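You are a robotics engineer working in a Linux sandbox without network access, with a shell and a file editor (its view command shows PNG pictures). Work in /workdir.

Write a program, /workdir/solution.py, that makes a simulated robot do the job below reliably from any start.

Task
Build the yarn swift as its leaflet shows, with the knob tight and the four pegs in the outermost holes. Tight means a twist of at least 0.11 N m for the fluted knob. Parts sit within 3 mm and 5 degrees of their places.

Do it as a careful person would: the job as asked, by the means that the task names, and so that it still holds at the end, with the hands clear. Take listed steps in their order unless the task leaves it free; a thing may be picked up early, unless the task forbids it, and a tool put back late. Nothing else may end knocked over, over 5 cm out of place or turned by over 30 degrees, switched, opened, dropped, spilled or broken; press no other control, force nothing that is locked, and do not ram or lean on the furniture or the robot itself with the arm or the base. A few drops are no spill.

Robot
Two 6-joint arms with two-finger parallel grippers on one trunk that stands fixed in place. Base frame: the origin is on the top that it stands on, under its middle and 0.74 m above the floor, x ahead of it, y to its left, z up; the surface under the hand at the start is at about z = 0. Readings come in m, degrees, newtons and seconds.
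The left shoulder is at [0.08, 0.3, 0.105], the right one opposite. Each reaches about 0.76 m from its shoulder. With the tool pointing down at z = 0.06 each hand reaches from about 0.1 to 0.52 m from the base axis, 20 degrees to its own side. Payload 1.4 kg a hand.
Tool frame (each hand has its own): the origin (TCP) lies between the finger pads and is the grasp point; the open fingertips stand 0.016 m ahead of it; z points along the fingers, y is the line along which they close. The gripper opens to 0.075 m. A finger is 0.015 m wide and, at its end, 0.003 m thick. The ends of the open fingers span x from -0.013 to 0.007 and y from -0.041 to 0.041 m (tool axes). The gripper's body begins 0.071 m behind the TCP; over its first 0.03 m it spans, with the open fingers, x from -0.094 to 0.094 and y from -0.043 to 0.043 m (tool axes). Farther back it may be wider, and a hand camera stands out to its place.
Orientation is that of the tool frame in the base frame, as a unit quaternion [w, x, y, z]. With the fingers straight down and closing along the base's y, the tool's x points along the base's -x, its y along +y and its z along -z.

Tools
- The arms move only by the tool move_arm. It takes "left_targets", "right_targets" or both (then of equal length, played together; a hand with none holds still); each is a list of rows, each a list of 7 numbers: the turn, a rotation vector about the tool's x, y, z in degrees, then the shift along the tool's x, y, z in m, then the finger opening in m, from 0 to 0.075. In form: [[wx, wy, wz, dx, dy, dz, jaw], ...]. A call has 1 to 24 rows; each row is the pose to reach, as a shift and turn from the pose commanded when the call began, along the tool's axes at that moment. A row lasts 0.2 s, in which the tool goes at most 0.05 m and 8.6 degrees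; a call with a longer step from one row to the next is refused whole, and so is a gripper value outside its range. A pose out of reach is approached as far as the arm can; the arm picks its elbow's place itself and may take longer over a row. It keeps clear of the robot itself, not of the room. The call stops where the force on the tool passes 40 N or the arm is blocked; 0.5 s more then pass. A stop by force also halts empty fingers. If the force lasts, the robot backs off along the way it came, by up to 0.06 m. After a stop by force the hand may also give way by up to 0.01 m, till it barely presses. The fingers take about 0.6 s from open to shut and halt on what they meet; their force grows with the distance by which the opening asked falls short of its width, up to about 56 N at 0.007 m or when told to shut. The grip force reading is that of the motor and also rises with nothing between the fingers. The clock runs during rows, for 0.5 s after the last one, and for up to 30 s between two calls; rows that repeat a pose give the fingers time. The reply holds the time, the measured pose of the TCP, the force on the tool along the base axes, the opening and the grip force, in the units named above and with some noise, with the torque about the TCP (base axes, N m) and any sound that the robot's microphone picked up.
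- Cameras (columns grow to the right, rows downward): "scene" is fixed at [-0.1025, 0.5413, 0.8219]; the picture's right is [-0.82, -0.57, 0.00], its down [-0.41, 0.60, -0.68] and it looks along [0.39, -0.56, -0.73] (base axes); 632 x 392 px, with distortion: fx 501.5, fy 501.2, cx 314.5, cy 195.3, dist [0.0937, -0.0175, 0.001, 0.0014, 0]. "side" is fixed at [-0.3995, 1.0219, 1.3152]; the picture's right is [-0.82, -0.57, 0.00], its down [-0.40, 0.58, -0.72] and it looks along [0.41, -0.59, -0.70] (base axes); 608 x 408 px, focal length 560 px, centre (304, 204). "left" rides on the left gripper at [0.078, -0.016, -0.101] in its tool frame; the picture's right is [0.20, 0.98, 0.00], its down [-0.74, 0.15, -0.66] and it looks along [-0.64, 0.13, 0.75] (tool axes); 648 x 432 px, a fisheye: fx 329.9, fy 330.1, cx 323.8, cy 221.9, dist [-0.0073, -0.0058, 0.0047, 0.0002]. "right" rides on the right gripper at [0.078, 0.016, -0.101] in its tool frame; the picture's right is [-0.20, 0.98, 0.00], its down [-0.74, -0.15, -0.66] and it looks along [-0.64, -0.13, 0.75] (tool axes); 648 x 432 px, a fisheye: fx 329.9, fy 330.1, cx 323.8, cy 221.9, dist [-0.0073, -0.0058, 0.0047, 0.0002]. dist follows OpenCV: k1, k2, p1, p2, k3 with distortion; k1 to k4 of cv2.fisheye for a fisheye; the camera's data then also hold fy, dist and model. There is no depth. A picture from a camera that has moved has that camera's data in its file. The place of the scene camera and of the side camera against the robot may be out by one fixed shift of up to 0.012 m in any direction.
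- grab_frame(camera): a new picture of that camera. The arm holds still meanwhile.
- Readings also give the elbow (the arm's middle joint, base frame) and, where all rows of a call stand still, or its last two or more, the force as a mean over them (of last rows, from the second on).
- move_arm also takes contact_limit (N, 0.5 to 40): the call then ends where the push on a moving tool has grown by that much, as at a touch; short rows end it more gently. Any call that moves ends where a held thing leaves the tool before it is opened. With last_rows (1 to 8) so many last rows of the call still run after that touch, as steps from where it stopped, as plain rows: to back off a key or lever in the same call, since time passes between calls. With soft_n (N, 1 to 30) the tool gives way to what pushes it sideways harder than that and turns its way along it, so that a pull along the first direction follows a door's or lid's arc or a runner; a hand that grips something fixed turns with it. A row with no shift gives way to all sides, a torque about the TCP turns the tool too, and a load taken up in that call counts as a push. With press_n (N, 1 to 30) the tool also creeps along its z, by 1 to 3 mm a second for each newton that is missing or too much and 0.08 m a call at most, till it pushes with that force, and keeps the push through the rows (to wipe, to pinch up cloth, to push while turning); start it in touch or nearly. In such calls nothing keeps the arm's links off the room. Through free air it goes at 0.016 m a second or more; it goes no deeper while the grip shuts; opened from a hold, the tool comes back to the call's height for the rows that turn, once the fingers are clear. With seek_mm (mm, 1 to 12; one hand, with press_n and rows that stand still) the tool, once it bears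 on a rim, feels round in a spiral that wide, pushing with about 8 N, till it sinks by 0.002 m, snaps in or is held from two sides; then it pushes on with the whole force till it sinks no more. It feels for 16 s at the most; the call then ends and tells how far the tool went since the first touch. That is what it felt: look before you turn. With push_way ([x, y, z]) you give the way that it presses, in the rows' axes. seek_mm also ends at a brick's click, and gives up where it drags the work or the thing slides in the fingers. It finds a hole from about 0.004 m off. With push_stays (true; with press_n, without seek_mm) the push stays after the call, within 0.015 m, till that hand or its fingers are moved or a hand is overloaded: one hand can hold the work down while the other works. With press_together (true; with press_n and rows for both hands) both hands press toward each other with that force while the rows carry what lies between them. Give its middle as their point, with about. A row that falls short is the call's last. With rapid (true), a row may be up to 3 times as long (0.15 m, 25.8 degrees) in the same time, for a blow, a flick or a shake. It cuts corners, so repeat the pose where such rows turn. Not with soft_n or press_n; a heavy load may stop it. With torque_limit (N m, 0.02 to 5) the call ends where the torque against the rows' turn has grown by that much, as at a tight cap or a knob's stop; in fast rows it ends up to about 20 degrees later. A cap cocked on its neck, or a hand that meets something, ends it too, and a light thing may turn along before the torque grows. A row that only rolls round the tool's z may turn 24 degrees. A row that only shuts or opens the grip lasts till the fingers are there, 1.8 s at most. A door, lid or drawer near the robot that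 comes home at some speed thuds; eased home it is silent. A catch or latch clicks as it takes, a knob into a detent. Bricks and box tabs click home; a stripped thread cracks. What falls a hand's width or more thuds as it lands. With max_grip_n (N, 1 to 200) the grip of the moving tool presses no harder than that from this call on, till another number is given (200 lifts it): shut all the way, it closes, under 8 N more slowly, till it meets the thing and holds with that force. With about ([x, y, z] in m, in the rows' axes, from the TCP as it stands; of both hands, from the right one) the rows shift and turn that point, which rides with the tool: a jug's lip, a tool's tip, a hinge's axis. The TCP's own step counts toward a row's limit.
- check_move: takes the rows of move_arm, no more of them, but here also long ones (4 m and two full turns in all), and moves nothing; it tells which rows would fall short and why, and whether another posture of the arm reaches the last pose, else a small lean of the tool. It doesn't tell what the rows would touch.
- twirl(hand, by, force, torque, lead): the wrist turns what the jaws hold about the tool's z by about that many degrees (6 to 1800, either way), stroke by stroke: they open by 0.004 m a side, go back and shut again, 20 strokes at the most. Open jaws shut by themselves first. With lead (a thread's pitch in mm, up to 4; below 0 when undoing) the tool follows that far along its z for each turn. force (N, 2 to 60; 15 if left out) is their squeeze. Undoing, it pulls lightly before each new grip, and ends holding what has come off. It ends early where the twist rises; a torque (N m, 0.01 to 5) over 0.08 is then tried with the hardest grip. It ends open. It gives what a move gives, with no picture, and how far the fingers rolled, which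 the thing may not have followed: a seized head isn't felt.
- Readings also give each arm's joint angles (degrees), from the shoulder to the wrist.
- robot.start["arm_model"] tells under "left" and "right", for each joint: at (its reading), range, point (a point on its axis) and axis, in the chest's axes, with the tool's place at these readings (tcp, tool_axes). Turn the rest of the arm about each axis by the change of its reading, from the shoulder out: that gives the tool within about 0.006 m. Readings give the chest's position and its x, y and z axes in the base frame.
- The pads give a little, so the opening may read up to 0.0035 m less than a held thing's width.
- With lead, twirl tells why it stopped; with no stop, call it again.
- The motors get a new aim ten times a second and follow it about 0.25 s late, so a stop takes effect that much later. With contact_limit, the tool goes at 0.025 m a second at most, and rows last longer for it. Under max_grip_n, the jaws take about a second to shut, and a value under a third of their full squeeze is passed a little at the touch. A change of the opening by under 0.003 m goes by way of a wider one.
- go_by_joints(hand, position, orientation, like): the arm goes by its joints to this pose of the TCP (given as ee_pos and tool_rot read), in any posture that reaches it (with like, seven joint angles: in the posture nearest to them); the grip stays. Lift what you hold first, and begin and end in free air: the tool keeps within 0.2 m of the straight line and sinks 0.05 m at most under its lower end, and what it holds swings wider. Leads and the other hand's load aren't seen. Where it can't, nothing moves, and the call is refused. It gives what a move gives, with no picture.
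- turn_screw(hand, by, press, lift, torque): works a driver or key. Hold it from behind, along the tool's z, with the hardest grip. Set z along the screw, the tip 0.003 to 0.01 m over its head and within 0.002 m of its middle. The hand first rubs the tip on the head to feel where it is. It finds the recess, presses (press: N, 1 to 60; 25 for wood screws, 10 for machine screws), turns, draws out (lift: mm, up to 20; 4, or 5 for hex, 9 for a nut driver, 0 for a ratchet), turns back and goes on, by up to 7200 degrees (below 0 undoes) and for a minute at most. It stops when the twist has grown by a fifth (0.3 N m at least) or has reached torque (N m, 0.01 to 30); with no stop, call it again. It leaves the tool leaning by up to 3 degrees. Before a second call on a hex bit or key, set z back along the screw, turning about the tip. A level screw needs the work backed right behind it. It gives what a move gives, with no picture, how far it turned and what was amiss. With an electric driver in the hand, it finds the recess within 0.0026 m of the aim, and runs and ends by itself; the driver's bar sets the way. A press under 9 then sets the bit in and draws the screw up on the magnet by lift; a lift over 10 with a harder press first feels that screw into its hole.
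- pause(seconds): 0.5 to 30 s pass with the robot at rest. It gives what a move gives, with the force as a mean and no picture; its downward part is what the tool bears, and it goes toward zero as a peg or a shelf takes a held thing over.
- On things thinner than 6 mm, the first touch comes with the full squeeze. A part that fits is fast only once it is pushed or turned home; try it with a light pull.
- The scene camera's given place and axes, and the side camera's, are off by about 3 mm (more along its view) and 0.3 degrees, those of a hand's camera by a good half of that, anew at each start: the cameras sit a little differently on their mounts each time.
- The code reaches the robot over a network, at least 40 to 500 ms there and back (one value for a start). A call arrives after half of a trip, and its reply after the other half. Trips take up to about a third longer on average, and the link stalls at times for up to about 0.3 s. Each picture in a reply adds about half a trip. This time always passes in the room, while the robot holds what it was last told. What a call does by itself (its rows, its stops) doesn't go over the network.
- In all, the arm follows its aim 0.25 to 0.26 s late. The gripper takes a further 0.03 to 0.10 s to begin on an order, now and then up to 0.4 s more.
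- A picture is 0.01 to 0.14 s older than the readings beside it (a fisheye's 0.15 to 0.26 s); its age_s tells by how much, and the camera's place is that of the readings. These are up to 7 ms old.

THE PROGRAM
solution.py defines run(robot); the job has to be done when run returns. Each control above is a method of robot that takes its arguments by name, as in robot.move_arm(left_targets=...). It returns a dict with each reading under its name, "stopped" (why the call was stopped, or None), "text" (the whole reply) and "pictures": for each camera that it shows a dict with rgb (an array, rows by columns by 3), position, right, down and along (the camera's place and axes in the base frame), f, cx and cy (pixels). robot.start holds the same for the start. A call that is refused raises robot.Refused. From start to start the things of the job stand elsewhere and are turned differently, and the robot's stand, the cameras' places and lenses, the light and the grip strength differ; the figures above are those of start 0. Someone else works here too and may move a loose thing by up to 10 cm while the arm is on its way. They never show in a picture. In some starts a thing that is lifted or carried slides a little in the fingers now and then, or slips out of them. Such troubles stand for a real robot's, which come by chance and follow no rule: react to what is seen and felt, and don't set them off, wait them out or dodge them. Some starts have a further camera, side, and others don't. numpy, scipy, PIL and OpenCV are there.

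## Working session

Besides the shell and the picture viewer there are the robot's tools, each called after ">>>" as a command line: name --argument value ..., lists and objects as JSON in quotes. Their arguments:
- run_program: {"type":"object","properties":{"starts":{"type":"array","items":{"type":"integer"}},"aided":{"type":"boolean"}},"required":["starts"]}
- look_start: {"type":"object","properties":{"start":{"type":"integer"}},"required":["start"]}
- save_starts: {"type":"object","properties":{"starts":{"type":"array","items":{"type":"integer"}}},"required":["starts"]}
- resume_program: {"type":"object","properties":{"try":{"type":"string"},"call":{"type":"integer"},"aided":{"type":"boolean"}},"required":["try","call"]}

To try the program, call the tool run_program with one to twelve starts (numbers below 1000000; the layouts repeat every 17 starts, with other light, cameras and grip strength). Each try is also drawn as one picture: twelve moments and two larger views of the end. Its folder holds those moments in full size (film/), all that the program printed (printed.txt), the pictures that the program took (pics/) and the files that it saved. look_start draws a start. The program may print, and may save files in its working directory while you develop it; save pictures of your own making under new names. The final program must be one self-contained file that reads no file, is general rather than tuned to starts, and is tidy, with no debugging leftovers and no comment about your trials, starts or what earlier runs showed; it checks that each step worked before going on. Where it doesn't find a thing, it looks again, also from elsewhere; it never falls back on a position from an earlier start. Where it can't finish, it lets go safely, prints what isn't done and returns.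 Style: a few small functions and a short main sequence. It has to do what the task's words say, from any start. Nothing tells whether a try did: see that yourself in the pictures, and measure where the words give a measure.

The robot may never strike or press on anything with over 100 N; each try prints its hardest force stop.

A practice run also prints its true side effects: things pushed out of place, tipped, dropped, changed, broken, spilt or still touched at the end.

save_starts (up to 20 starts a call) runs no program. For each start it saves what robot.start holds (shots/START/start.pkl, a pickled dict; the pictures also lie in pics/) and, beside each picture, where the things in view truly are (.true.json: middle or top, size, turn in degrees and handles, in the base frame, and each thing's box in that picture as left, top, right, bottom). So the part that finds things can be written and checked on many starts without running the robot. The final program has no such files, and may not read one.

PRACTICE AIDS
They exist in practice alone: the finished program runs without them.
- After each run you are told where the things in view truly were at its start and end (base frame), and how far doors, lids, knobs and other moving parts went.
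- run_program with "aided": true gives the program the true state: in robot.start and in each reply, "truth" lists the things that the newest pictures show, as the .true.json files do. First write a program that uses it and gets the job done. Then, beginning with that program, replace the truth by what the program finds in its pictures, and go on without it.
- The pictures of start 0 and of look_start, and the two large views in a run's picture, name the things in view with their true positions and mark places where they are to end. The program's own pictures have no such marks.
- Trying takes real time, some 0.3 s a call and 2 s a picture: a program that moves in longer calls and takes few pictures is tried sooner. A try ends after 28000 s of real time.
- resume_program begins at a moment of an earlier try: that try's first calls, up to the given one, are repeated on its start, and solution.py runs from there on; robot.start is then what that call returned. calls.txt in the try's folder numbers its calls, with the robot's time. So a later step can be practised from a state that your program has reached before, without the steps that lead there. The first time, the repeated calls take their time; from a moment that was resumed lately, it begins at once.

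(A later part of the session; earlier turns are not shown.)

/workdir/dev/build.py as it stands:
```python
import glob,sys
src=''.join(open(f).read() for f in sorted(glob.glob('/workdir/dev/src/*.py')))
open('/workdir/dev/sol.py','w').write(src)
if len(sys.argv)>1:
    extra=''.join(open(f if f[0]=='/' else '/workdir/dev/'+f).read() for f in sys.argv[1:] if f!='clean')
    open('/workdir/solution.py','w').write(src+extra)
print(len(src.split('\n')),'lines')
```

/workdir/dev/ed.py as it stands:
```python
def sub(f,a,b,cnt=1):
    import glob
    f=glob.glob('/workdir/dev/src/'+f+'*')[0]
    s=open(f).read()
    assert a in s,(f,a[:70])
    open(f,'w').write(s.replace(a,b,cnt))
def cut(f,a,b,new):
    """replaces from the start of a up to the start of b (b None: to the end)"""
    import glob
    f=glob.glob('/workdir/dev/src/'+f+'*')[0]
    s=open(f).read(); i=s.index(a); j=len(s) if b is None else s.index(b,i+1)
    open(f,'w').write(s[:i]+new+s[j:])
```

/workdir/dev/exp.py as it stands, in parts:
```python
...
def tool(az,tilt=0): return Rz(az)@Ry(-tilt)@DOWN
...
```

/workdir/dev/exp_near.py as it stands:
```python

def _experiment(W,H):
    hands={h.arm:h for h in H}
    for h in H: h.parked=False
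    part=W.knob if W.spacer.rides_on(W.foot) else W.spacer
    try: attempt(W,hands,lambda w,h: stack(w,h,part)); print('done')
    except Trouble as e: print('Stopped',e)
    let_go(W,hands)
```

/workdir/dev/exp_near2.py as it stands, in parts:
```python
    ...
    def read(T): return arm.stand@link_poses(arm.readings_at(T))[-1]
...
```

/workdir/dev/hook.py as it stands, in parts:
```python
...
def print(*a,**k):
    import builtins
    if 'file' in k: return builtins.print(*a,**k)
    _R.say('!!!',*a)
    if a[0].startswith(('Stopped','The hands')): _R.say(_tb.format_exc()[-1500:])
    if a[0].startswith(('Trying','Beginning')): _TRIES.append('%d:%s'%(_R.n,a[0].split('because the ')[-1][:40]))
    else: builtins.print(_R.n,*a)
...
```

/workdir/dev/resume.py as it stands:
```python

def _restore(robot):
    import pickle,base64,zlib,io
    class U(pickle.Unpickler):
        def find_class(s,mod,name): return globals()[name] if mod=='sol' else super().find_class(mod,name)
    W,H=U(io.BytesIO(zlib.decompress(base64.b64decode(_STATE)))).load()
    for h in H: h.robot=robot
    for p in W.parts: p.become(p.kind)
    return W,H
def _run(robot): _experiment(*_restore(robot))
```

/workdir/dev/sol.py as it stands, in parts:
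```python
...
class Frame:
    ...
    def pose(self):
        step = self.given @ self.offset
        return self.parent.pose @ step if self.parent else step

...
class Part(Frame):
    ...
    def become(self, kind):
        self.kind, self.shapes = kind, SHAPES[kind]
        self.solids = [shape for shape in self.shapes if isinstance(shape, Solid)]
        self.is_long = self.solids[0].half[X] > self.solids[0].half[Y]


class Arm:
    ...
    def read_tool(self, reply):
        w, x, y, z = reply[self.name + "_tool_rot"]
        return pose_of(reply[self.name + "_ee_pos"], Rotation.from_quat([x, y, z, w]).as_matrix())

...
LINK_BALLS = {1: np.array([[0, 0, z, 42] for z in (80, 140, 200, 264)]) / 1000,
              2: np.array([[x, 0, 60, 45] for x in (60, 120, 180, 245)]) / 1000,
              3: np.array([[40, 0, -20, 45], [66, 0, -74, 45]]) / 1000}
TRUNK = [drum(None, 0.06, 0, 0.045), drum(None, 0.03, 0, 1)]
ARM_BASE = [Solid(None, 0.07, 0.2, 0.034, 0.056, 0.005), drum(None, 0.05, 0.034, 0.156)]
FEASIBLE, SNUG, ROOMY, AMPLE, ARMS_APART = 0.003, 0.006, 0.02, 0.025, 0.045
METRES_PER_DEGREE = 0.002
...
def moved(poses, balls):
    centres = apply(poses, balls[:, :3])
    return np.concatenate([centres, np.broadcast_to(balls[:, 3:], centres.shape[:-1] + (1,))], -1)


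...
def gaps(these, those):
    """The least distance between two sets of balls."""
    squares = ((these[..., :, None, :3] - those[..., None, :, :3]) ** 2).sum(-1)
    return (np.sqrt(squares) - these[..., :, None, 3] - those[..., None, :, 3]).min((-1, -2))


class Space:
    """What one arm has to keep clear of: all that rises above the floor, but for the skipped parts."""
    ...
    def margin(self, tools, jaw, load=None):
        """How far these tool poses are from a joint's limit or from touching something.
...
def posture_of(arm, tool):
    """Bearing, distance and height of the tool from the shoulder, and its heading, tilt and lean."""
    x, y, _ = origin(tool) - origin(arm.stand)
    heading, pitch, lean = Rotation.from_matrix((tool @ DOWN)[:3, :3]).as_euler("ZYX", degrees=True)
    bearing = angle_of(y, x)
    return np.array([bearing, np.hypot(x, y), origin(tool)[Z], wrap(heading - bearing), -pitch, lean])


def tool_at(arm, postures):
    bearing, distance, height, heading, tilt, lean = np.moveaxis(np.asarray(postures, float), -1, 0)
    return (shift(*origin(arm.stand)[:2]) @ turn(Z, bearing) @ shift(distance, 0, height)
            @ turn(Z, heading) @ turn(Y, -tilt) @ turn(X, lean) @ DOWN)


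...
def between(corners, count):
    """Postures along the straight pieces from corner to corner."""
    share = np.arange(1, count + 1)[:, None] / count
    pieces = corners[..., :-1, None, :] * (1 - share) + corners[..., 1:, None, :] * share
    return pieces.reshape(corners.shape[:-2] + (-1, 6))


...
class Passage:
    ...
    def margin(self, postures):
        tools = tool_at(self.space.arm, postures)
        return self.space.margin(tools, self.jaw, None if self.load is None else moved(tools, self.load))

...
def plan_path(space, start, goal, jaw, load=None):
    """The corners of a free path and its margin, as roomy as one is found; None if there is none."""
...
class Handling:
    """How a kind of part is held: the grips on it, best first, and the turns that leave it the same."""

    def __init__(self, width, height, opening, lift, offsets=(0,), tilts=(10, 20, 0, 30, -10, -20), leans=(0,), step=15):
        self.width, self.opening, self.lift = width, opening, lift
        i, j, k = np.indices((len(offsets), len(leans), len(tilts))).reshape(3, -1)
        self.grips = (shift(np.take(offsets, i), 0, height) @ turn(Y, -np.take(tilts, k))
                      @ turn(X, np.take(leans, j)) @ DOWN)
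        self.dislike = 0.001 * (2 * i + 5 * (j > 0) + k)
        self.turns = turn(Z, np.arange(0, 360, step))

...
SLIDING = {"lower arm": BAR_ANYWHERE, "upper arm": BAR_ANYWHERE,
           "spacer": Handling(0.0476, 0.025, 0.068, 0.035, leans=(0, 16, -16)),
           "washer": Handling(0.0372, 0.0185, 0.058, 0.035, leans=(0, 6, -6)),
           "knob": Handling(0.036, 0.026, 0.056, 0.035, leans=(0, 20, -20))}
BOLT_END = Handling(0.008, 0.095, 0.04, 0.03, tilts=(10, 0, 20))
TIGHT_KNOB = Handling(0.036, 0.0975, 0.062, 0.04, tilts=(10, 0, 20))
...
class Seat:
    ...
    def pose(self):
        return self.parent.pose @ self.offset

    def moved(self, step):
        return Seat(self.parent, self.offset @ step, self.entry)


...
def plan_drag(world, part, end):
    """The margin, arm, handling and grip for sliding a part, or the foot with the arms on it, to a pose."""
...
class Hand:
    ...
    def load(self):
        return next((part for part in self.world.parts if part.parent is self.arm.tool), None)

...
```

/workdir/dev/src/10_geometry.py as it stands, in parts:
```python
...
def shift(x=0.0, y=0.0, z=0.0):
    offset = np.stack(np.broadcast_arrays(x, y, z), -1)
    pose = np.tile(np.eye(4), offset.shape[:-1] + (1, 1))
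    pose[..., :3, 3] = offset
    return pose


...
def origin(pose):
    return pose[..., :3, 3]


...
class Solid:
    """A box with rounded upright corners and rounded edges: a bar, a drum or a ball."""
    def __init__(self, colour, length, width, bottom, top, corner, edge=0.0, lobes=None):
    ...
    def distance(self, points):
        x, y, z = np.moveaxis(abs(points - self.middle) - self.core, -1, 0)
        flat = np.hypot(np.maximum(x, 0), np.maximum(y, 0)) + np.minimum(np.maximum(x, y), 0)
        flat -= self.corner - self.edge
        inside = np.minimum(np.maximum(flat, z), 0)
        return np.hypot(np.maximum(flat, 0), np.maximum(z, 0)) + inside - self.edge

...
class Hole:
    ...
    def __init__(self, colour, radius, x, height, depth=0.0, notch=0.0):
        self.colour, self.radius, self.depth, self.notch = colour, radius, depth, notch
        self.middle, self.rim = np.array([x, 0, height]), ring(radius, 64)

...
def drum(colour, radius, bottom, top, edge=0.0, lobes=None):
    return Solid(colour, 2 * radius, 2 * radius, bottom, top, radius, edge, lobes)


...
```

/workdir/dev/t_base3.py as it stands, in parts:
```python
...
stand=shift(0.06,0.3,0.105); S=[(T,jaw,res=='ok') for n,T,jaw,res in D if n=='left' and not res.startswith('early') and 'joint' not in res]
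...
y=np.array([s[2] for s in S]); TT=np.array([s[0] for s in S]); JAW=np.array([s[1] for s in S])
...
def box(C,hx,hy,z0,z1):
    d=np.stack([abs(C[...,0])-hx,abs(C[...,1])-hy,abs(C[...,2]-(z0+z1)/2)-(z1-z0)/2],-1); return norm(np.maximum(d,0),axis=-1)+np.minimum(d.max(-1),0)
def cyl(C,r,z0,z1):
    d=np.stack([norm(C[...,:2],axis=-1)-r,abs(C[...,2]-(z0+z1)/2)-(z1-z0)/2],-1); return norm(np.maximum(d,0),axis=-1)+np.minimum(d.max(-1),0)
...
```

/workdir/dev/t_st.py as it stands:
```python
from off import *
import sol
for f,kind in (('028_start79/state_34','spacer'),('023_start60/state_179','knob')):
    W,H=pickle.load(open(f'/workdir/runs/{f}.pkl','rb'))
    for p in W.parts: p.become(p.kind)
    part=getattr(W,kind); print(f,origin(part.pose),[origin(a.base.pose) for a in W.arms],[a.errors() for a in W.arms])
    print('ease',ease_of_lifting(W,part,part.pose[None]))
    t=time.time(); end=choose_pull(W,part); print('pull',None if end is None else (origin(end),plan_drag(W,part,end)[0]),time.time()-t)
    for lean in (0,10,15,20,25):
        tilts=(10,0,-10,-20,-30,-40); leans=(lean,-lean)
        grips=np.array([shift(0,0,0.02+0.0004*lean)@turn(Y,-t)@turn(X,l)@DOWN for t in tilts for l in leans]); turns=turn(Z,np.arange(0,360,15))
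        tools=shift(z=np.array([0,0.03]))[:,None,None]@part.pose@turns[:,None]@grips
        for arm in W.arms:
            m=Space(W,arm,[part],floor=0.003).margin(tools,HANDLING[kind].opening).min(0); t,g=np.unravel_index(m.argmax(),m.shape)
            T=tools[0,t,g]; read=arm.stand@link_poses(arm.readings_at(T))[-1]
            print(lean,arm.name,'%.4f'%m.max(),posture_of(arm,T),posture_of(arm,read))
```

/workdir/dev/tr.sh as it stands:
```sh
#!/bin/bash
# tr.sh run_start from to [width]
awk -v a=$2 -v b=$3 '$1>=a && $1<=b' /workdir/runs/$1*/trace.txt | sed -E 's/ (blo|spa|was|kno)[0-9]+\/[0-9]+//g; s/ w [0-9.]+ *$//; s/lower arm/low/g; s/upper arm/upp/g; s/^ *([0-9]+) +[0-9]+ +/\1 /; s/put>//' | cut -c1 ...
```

```bash
cd /workdir/dev; ./tr.sh 034_start60 0 14 300; cat > t_x.py <<'E'
from off import *
st,log=pickle.load(open('/workdir/runs/034_start60/log.pkl','rb'))
W,H=pickle.load(open('/workdir/runs/023_start60/state_179.pkl','rb')); a=W.arms[0]
for p in W.parts: p.become(p.kind)
m,arm,h,grip=plan_drag(W,W.knob,shift(0.1565,0.2666)); T=W.knob.pose@grip; print(m,posture_of(a,T))
S=Space(W,a,[None]); print('start',posture_of(a,a.tool.pose))
c,w=plan_path(S,a.tool.pose,shift(z=0.035)@T,0.056); print(c,w)
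P=between(np.vstack([posture_of(a,a.tool.pose),c]),8); 
for p,m in zip(P,S.margin(tool_at(a,P),0.056)): print(p,'%.4f'%m)
for i in (1,4,5,8,9,12):
    r=log[i][2]; T=a.read_tool(r); print(i+1,posture_of(a,T))
E
python t_x.py
```

```text
0 === DRAG knob [130.4 276.9 -0.0] by [21.3 -18.3 -0.0 -0.0 0.0 0.0]
1 r drag>travel>park 3 tcp [219.7 -357.5 199.1] lag [-0.6 -0.1 -0.1 -0.1 0.5 -0.6] miss [-0.1 0.8 -1.0]
2 l drag>drag>travel 7 tcp [141.6 274.8 63.3] lag [-2.0 1.4 0.9 1.4 0.1 -0.1] miss [10.9 -2.0 1.6] w 56.2 left hand out of reach, approached as far as the arm can left hand out of reach, approached as far as the arm can: row 5 (row 5: the arm would meet the robot's body; short by 0.011 m and 4.0 deg
3 l drag>drag 3 tcp [141.6 274.9 63.4] lag [-0.1 -0.1 0.0 -0.0 0.0 -0.1] miss [-0.0 0.1 0.1]
4 l drag>drag>set_jaw 3 tcp [141.7 274.9 63.4] lag [-0.1 -0.1 0.0 -0.0 0.0 -0.1] miss [-0.0 0.1 0.1]
5 l drag>drag>rise 5 tcp [140.7 274.9 99.5] lag [0.2 -0.1 0.2 -0.5 -0.0 0.2] miss [-1.0 0.0 1.1]
5 !!! Beginning the step anew, because the left arm was stopped (left hand out of reach, approached as far as the arm can).
5 === DRAG knob [130.4 276.9 -0.0] by [21.3 -18.3 -0.0 -0.0 0.0 0.0]
6 l drag>drag>travel 4 tcp [140.7 274.3 99.1] lag [-1.7 2.4 8.5 -7.4 0.2 -0.2] miss [10.3 -2.5 37.6] w 56.2 left hand out of reach, approached as far as the arm can left hand out of reach, approached as far as the arm can: row 1 (row 1: the arm would meet the robot's body; short by 0.018 m and 2.0 d
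7 l drag>drag 3 tcp [140.7 274.5 99.2] lag [-0.0 -0.0 0.0 -0.1 -0.1 0.1] miss [-0.0 0.2 0.1]
8 l drag>drag>set_jaw 3 tcp [140.7 274.5 99.2] lag [-0.0 -0.0 0.0 -0.1 -0.1 0.1] miss [-0.0 0.2 0.1]
9 l drag>drag>rise 4 tcp [141.4 274.8 110.8] lag [-0.1 -0.1 -1.1 1.2 -0.0 -0.2] miss [0.7 0.2 -5.0] w 56.2 left hand out of reach, approached as far as the arm can left hand out of reach, approached as far as the arm can: row 2 (row 2: joint 4 at its end (1 is at the shoulder); short by 0.004 m and 
9 !!! Beginning the step anew, because the left arm was stopped (left hand out of reach, approached as far as the arm can).
9 === DRAG knob [130.4 276.9 -0.0] by [21.3 -18.3 -0.0 -0.0 0.0 0.0]
10 l drag>drag>travel 4 tcp [141.1 275.0 107.5] lag [-2.0 2.1 10.4 -9.4 0.1 -0.5] miss [10.8 -1.8 46.0] w 56.2 left hand out of reach, approached as far as the arm can left hand out of reach, approached as far as the arm can: row 1 (row 1: the arm would meet the robot's body; short by 0.021 m and 2.
11 l drag>drag 3 tcp [141.1 275.0 107.5] lag [-0.0 -0.0 -0.0 0.0 -0.0 0.0] miss [-0.0 0.0 -0.0]
12 l drag>drag>set_jaw 3 tcp [141.1 275.0 107.5] lag [-0.0 -0.0 -0.0 0.0 -0.0 0.0] miss [-0.0 0.0 -0.0]
13 l drag>drag>rise 3 tcp [141.3 275.2 110.4] lag [-0.1 -0.1 -1.0 1.0 0.0 -0.1] miss [0.1 0.2 -4.5]
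13 !!! Stopped the left arm was stopped (left hand out of reach, approached as far as the arm can)
13 ,part)); print('done')
14 l park 10 tcp [175.1 498.5 195.1] lag [0.1 0.4 -1.5 1.0 -0.1 0.1] miss [-0.0 -0.6 -5.0]
14 !!! retries 2 5:left arm was stopped (left hand out of r 9:left arm was stopped (left hand out of r calls 14 sim 324 real 93
0.010378217045029278 [-18.1314   0.0741   0.026   37.1223  -0.0155  20.0034]
start [-11.0107   0.1659   0.0779  44.5579  19.5226  -0.2603]
[[-18.1314   0.0741   0.061   37.1223  -0.0155  20.0034]] 0.02
[-11.9008   0.1544   0.0758  43.6285  17.0803   2.2727] 0.0250
[-12.7909   0.1429   0.0736  42.699   14.638    4.8056] 0.0250
[-13.681    0.1315   0.0715  41.7696  12.1958   7.3386] 0.0250
[-14.5711   0.12     0.0694  40.8401   9.7535   9.8715] 0.0250
[-15.4611   0.1085   0.0673  39.9106   7.3113  12.4045] 0.0250
[-16.3512   0.0971   0.0652  38.9812   4.869   14.9375] 0.0250
[-17.2413   0.0856   0.0631  38.0517   2.4267  17.4704] 0.0193
[-18.1314   0.0741   0.061   37.1223  -0.0155  20.0034] 0.0114
2 [-15.7478   0.0836   0.0652  34.1199   0.2366  18.0277]
5 [-15.6795   0.0829   0.1014  33.9876  -0.0803  18.3081]
6 [-16.0118   0.083    0.101   34.2109  -0.1162  18.1992]
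9 [-15.5314   0.0837   0.1127  33.7278  -0.0983  18.3109]
10 [-15.4542   0.0833   0.1094  33.5906  -0.4335  18.4789]
13 [-15.2852   0.0835   0.1123  33.4399  -0.5452  18.4968]
```

```bash
cd /workdir/dev; export OMP_NUM_THREADS=1 OPENBLAS_NUM_THREADS=1; cat > t_base4.py <<'E'
exec(open('t_base3.py').read().split("names=")[0])
cam=moved(TT,np.array([[*origin(lm),0.028]])); B=np.concatenate([H,cam],1); C=B[...,:3]-[0.06,0.3,0]; R=B[...,3]
LK=moved(stand@L[1],LINK_BALLS[1])[:,:3]; own=gaps(cam,LK)
w=np.where(np.arange(len(y))>=n0,2,1)
def gap(p):
    p=p/1000; g=np.minimum(np.minimum(box(C,*p[:4]),cyl(C,p[4],0.04,p[5])),Solid.distance(type('S',(),dict(middle=np.array([0,0,p[7]]),core=np.array([0,0,max(p[8]-p[9],0)]),corner=p[6],edge=p[9])),C))-R
    return np.minimum(g.min(1),own+p[10])
def loss(p):
    g=gap(p)/0.003; return (w*np.logaddexp(0,np.where(y,-g,g))).sum()
b=[(20,40),(80,115),(30,45),(45,60),(20,50),(60,160),(40,80),(80,130),(10,60),(0,50),(-15,15)]
r=differential_evolution(loss,b,maxiter=40,popsize=8,seed=0); print(r.x.round(),r.fun,((gap(r.x)>0)!=y).sum(),len(y))
g=gap(r.x); print('ok min',np.sort(g[y])[:8],'bad max',np.sort(g[~y])[-12:])
for lo in np.arange(-0.012,0.02,0.003):
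    s=(g>=lo)&(g<lo+0.003); print('%.3f'%lo,s.sum(),y[s].sum(),'| near',s[n0:].sum(),y[n0:][s[n0:]].sum())
E
timeout 550 python t_base4.py
```

```text
[ 39.  98.  45.  45.  41. 144.  54.  86.  21.   0.  13.] 384.29622198152447 135 1340
ok min [-0.019 -0.018 -0.018 -0.017 -0.017 -0.016 -0.014 -0.013] bad max [0.005 0.005 0.005 0.005 0.006 0.006 0.007 0.007 0.007 0.008 0.008 0.009]
-0.012 80 8 | near 28 0
-0.009 80 16 | near 31 1
-0.006 78 23 | near 30 4
-0.003 77 29 | near 28 5
-0.000 66 38 | near 19 10
0.003 57 41 | near 17 13
0.006 55 48 | near 12 12
0.009 44 44 | near 6 6
0.012 56 56 | near 6 6
0.015 49 49 | near 2 2
0.018 36 36 | near 1 1
```

```bash
cd /workdir/dev; export OMP_NUM_THREADS=1 OPENBLAS_NUM_THREADS=1; python - <<'E'
from ed import *
cut('50','ARM_BASE = ','FEASIBLE, SNUG','ARM_BASE = [Solid(None, 0.075, 0.2, 0.036, 0.052, 0.005), drum(None, 0.044, 0.04, 0.145), drum(None, 0.056, 0.065, 0.11)]\n')
sub('50','''    def __init__(self, width, height, opening, lift, offsets=(0,), tilts=(10, 20, 0, 30, -10, -20), leans=(0,), step=15):
''','''    def __init__(self, width, height, opening, lift,
                 offsets=(0,), tilts=(10, 20, 0, 30, -10, -20), leans=(0,), step=15):
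''')
E
python build.py; python lint.py; python t_st.py | grep -E "ease|pull";  python t_x.py | head -12
```

```text
1974 lines
long 855 121 ARM_BASE = [Solid(None, 0.075, 0.2, 0.036, 0.052, 0.005), drum(None, 0
unused top run
ease [0.0045]
pull (array([ 0.1642, -0.284 ,  0.    ]), np.float64(0.008020891133073962)) 11.853902339935303
ease [-0.0023]
pull (array([ 0.147 ,  0.2538, -0.    ]), np.float64(0.005377172290569561)) 12.22972059249878
0.004860513898257795 [-18.1314   0.0741   0.026   37.1223  -0.0155  20.0034]
start [-11.0107   0.1659   0.0779  44.5579  19.5226  -0.2603]
[[-18.1314   0.0741   0.061   37.1223  -0.0155  20.0034]] 0.02
[-11.9008   0.1544   0.0758  43.6285  17.0803   2.2727] 0.0250
[-12.7909   0.1429   0.0736  42.699   14.638    4.8056] 0.0250
[-13.681    0.1315   0.0715  41.7696  12.1958   7.3386] 0.0250
[-14.5711   0.12     0.0694  40.8401   9.7535   9.8715] 0.0250
[-15.4611   0.1085   0.0673  39.9106   7.3113  12.4045] 0.0250
[-16.3512   0.0971   0.0652  38.9812   4.869   14.9375] 0.0213
[-17.2413   0.0856   0.0631  38.0517   2.4267  17.4704] 0.0133
[-18.1314   0.0741   0.061   37.1223  -0.0155  20.0034] 0.0054
2 [-15.7478   0.0836   0.0652  34.1199   0.2366  18.0277]
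```

```bash
cd /workdir/dev; export OMP_NUM_THREADS=1 OPENBLAS_NUM_THREADS=1; python - <<'E'
from ed import *
cut('50','ARM_BASE = ','FEASIBLE, SNUG','''ARM_BASE = [Solid(None, 0.075, 0.2, 0.036, 0.052, 0.005),
            drum(None, 0.044, 0.04, 0.145), drum(None, 0.056, 0.065, 0.11)]
''')
cut('50','           "spacer": Handling(0.0476, 0.025','BOLT_END =','''           "spacer": Handling(0.0476, 0.025, 0.068, 0.035, tilts=(10, -15, 30), leans=(0, 16, -16), step=6),
           "washer": Handling(0.0372, 0.0185, 0.058, 0.035, tilts=(10, -15, 30), leans=(0, 6, -6), step=6),
           "knob": Handling(0.036, 0.026, 0.056, 0.035, tilts=(10, -15, 30), leans=(0, 20, -20), step=6)}
''')
E
python build.py; python lint.py; python t_st.py | grep -E "ease|pull";  python t_x.py | head -12;  python build.py hook.py resume.py /workdir/runs/023_start60/state_179.py exp_near.py
```

```text
1975 lines
unused top run
ease [0.0045]
pull (array([ 0.1661, -0.2572,  0.    ]), np.float64(0.013499617768136874)) 17.169236421585083
ease [-0.0023]
pull (array([ 0.147 ,  0.2538, -0.    ]), np.float64(0.009929588102089475)) 14.708894491195679
0.009103393511370642 [-18.1314   0.0741   0.026   31.1227 -15.0158  20.0018]
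start [-11.0107   0.1659   0.0779  44.5579  19.5226  -0.2603]
[[-18.1314   0.0741   0.061   31.1227 -15.0158  20.0018]] 0.02
[-11.9008   0.1544   0.0758  42.8785  15.2053   2.2725] 0.0250
[-12.7909   0.1429   0.0736  41.1991  10.888    4.8052] 0.0250
[-13.681    0.1315   0.0715  39.5197   6.5707   7.338 ] 0.0250
[-14.5711   0.12     0.0694  37.8403   2.2534   9.8707] 0.0250
[-15.4611   0.1085   0.0673  36.1609  -2.0639  12.4035] 0.0250
[-16.3512   0.0971   0.0652  34.4815  -6.3812  14.9363] 0.0227
[-17.2413   0.0856   0.0631  32.8021 -10.6985  17.469 ] 0.0184
[-18.1314   0.0741   0.061   31.1227 -15.0158  20.0018] 0.0091
2 [-15.7478   0.0836   0.0652  34.1199   0.2366  18.0277]
1975 lines
```

>>> resume_program --try "runs/023_start60" --call 179 --aided true

```text
start 60: the program ran to its end; ended at 347 s after 44 calls; force stops 0; side effects: none; picture: runs/035_start60/film.png
truly, at the start (base frame, m): swift foot middle [0.384, 0.199, 0.045], turned -97.0 degrees; thick spacer middle [0.165, 0.17, 0.011], turned -151.0 degrees; nylon washer middle [0.316, 0.022, 0.004], turned 84.0 degrees; lower swift arm middle [0.45, 0.531, 0.01], turned 12.0 degrees; upper swift arm middle [0.256, -0.139, 0.01], turned -18.0 degrees; swift peg middle [0.332, 0.372, 0.072], turned -99.0 degrees; swift peg middle [0.376, 0.365, 0.072], turned -99.0 degrees; swift peg middle [0.421, 0.358, 0.072], turned -99.0 degrees; swift peg middle [0.465, 0.351, 0.072], turned -99.0 degrees; fluted knob middle [0.222, 0.267, 0.013], turned -161.0 degrees; tulip bloom middle [0.3, 0.65, 0.02], turned -90.0 degrees; tulip bloom middle [0.25, 0.725, 0.02], turned -90.0 degrees; tulip bloom middle [0.35, 0.725, 0.02], turned -90.0 degrees; tulip bloom middle [0.4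, 0.65, 0.02], turned -90.0 degrees; tulip bloom middle [0.45, 0.725, 0.02], turned -90.0 degrees; peg block middle [0.399, 0.361, 0.012], turned -99.0 degrees
truly, at the end (base frame, m): swift foot middle [0.351, 0.216, 0.045], turned -93.0 degrees; nylon washer middle [0.351, 0.216, 0.072], turned 84.0 degrees; lower swift arm middle [0.351, 0.216, 0.058], turned 37.0 degrees; upper swift arm middle [0.351, 0.216, 0.058], turned -53.0 degrees; swift peg middle [0.332, 0.372, 0.072], turned -99.0 degrees; swift peg middle [0.376, 0.365, 0.072], turned -99.0 degrees; swift peg middle [0.421, 0.358, 0.072], turned -99.0 degrees; swift peg middle [0.465, 0.351, 0.072], turned -99.0 degrees; fluted knob middle [0.351, 0.216, 0.098], turned -85.0 degrees; tulip bloom middle [0.3, 0.65, 0.02], turned -90.0 degrees; tulip bloom middle [0.25, 0.725, 0.02], turned -90.0 degrees; peg block middle [0.399, 0.361, 0.012], turned -99.0 degrees; tulip bloom middle [0.4, 0.65, 0.02], turned -90.0 degrees; tulip bloom middle [0.35, 0.725, 0.02], turned -90.0 degrees; tulip bloom middle [0.45, 0.725, 0.02], turned -90.0 degrees
43 done
44 retries 0 calls 44 sim 347 real 150
```

```bash
cd /workdir/dev; ls ../runs | tail -4; ./tr.sh 035_start60 0 24 220
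```

```text
032_start60
033_start60
034_start60
035_start60
0 === DRAG knob [130.4 276.9 -0.0] by [8.2 -27.2 -0.0 -0.0 0.0 0.0]
1 r drag>travel>park 3 tcp [219.3 -357.8 199.3] lag [-0.4 0.0 -0.1 -0.1 0.4 -0.3] miss [-0.5 0.4 -0.8]
2 l drag>drag>travel 9 tcp [131.6 275.5 61.1] lag [0.1 0.3 0.1 0.2 0.1 0.3] miss [1.1 -1.0 -0.1]
3 LOOK drag>drag foo66/6 low100/54 knob err [-0.6 -0.2 -0.0] tilt 0.0/0
4 l drag>drag>settle 4 tcp [128.7 277.9 50.5] lag [0.2 -0.1 -0.1 0.0 0.2 0.4] miss [-0.6 -0.9 -0.4]
5 LOOK drag>drag foo80/5 low100/45 knob err [-0.8 0.1 -0.0] tilt 0.0/0
6 l drag>drag>settle 4 tcp [128.7 278.2 28.3] lag [0.3 0.2 0.4 -0.8 0.2 0.2] miss [-0.4 -0.9 2.5]
7 l drag>drag>settle 4 tcp [128.8 278.2 28.3] lag [0.2 0.1 0.4 -0.7 0.2 0.0] miss [-0.3 -0.8 2.3]
8 l drag>drag>settle 4 tcp [129.3 278.6 28.3] lag [0.2 0.5 0.6 -1.2 0.2 0.0] miss [0.1 -0.4 2.3]
9 l drag>drag>settle 4 tcp [129.3 278.4 28.3] lag [0.3 0.6 0.8 -1.6 0.2 0.1] miss [0.1 -0.6 2.3]
10 l drag>drag>settle 4 tcp [129.3 278.4 28.2] lag [0.3 0.8 0.9 -2.1 0.2 0.1] miss [0.1 -0.6 2.2]
11 l drag>drag>settle 4 tcp [129.5 278.2 28.0] lag [0.5 0.7 1.2 -2.5 0.3 0.2] miss [0.3 -0.8 2.1]
12 l drag>drag>settle 4 tcp [129.6 278.3 27.9] lag [0.5 0.7 1.5 -2.9 0.4 0.1] miss [0.4 -0.7 2.0]
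13 l drag>drag>set_jaw 3 tcp [129.6 278.5 24.9] lag [-0.1 0.5 1.0 -1.9 0.6 -0.2] miss [0.4 -0.6 -1.0]
14 l drag>drag 7 tcp [143.9 259.6 24.9] lag [-0.1 0.2 -0.4 -1.2 -0.6 -0.6] miss [-3.1 5.6 -4.9]
15 l drag>drag 3 tcp [144.3 260.1 24.7] lag [0.1 0.2 1.2 -2.4 0.3 -0.3] miss [0.4 0.4 -0.1]
16 l drag>drag>set_jaw 3 tcp [144.7 266.9 28.3] lag [-0.4 0.5 1.4 -3.5 -1.5 -0.7] miss [-0.8 6.5 11.1]
17 l drag>drag>rise 6 tcp [144.9 267.8 60.9] lag [-0.1 -0.0 -0.4 0.6 -0.2 0.0] miss [0.2 0.8 -2.3]
18 LOOK drag>drag low100/60 knob err [-0.8 0.1 -0.0] tilt 0.0/0
18 SITE 0.31/1 [0.0 0.0 0.0]
18 === PICK knob left [142.2 265.1 -0.0] posture [-23.02 0.09 0.02 43.28 -9.99 -0.01]
19 l pick>travel 7 tcp [143.3 265.3 68.8] lag [0.7 -0.9 0.3 0.1 -0.6 0.4] miss [1.1 0.4 -0.6]
20 LOOK pick foo77/9 low100/70 upp94/40 knob err [-1.4 -1.0 -0.0] tilt 0.0/0
21 l pick>settle 4 tcp [142.3 265.1 44.2] lag [0.5 -0.9 0.3 0.1 -0.7 -0.0] miss [0.7 1.2 -0.6]
22 LOOK pick foo38/13 low100/55 upp95/40 knob err [-1.3 -0.7 -0.0] tilt 0.0/0
23 l pick>settle 5 tcp [141.3 265.2 19.0] lag [0.7 -0.2 -0.0 0.1 -0.7 -0.0] miss [-0.4 1.1 -0.9]
24 l pick>settle 4 tcp [141.4 265.0 19.2] lag [0.8 -0.3 0.0 0.1 -0.7 0.0] miss [-0.2 0.8 -0.8]
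```

```bash
cd /workdir/dev; export OMP_NUM_THREADS=1 OPENBLAS_NUM_THREADS=1; python - <<'E'
from ed import *
sub('50','Handling(0.0476, 0.025, 0.068, 0.035, tilts=(10, -15, 30), leans=(0, 16, -16)','Handling(0.0476, 0.025, 0.068, 0.035, tilts=(10, -15, 30), leans=(0, 14, -14)')
sub('50','Handling(0.036, 0.026, 0.056,','Handling(0.036, 0.028, 0.056,')
E
python build.py; python lint.py; (timeout 570 python t_dry.py "range(0,9)" 3 > /tmp/d1.txt 2>&1 & timeout 570 python t_dry.py "range(9,17)" 3 > /tmp/d2.txt 2>&1; wait); cat /tmp/d1.txt /tmp/d2.txt
```

```text
1975 lines
unused top run
0 R:spa <foot shoved 82.> | L:low R:low | R:upp | R:was | R:kno stroke180 | R:peg | R:peg | R:peg | R:peg calls 145 t 41
1 R:spa | mv80 R:kno R:foo R:low <foot shoved 44.> DRAG[31 -29 -2 m18] R:upp DRAG[39 -13 0 m1] R:was | mv33 DRAG[26 20 0 m25] R:foo R:upp | R:was | R:kno stroke180 | R:peg | mv33 DRAG[-26 -20 0 m22] R:foo R:peg | R:peg | R:peg calls 185 t 51
2 R:spa | mv87 R:foo L:low | R:upp | R:was | R:kno <foot shoved 37.> stroke180 | mv106 DRAG[-34 100 0 m21] R:foo L:peg | L:peg | L:peg | L:peg R:peg calls 166 t 53
3 L:spa | mv15 R:foo L:low | R:upp <foot shoved 59.> | mv0 DRAG[0 0 20 m21] R:foo L:was | L:kno stroke120 | L:peg | R:peg | L:peg | L:peg R:peg calls 176 t 57
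4 L:spa | L:low | L:upp | L:was | R:kno L:kno <foot shoved 44.> stroke180 | L:peg | L:peg | L:peg | L:peg calls 144 t 44
5 DRAG[31 -29 -2 m16] L:low R:spa | mv30 R:foo L:low L7 | R:upp <foot shoved 74.> | mv33 DRAG[-9 -32 -20 m3] L:foo R:was | R:kno stroke180 | R:peg | L:peg | L:peg | R:peg calls 169 t 51
6 L:spa | mv94 L:foo L:low | L:upp | R:was | R:kno <foot shoved 97.> stroke120 | mv29 DRAG[-27 11 -9 m24] L:foo L:peg | L:peg | L:peg | L:peg R:peg calls 164 t 45
7 R:spa | L:low | R:upp | R:was | R:kno stroke180 | L:peg <foot shoved 46.> | L:peg | L:peg | R:peg calls 136 t 38
8 R:spa | L:low | R:upp | R:was <foot shoved 51.> | mv15 DRAG[-6 13 9 m12] R:foo R:kno stroke180 | L:peg | R:peg | L:peg | R:peg calls 146 t 30
9 L:spa | mv45 L:foo L:low | L:upp | L:was <foot shoved 47.> DRAG[-42 11 0 m1] L:kno | L:kno stroke180 | L:peg | L:peg | L:peg | L:peg calls 149 t 32
10 R:spa <foot shoved 96.> | mv42 R:foo L:low | R:upp | R:was | R:kno stroke180 | L:peg | L:peg | L:peg R:peg | L:peg R:peg calls 176 t 46
11 R:spa | mv42 L:foo L:low | R:upp <foot shoved 73.> <no hand can bring the upper arm to its place.> | mv54 DRAG[-50 20 14 m17] L:foo R:upp | R:was | R:kno stroke180 | L:peg | L:peg | L:peg | R:peg calls 169 t 57
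12 R:spa <foot shoved 55.> | mv42 R:foo L:low | R:upp | R:was | R:kno stroke180 | L:peg | L:peg | L:peg | R:peg calls 148 t 40
13 R:spa | mv42 R:foo L:low R:low | R:upp <foot shoved 72.> | mv76 DRAG[38 -66 20 m22] R:foo R:was | R:kno stroke180 | R:peg | R:peg | R:peg | R:peg calls 164 t 73
14 R:spa | R:low | R:upp <foot shoved 54.> | R:was | R:kno stroke180 | R:peg | R:peg | R:peg | R:peg calls 134 t 16
15 L:spa | L:low | R:upp | L:was <foot shoved 99.> | L:kno stroke180 | L:peg | L:peg | L:peg | L:peg calls 137 t 17
16 DRAG[25 9 2 m18] R:upp DRAG[16 10 0 m20] R:was R:spa <foot shoved 33.> | mv141 R:foo L:low | R:upp | R:was | R:kno stroke180 | L:peg | R:peg | L:peg | R:peg calls 167 t 40
```

```bash
cd /workdir/dev; python build.py hook.py; cp sol.py versions/v08.py
```

```text
1975 lines
```

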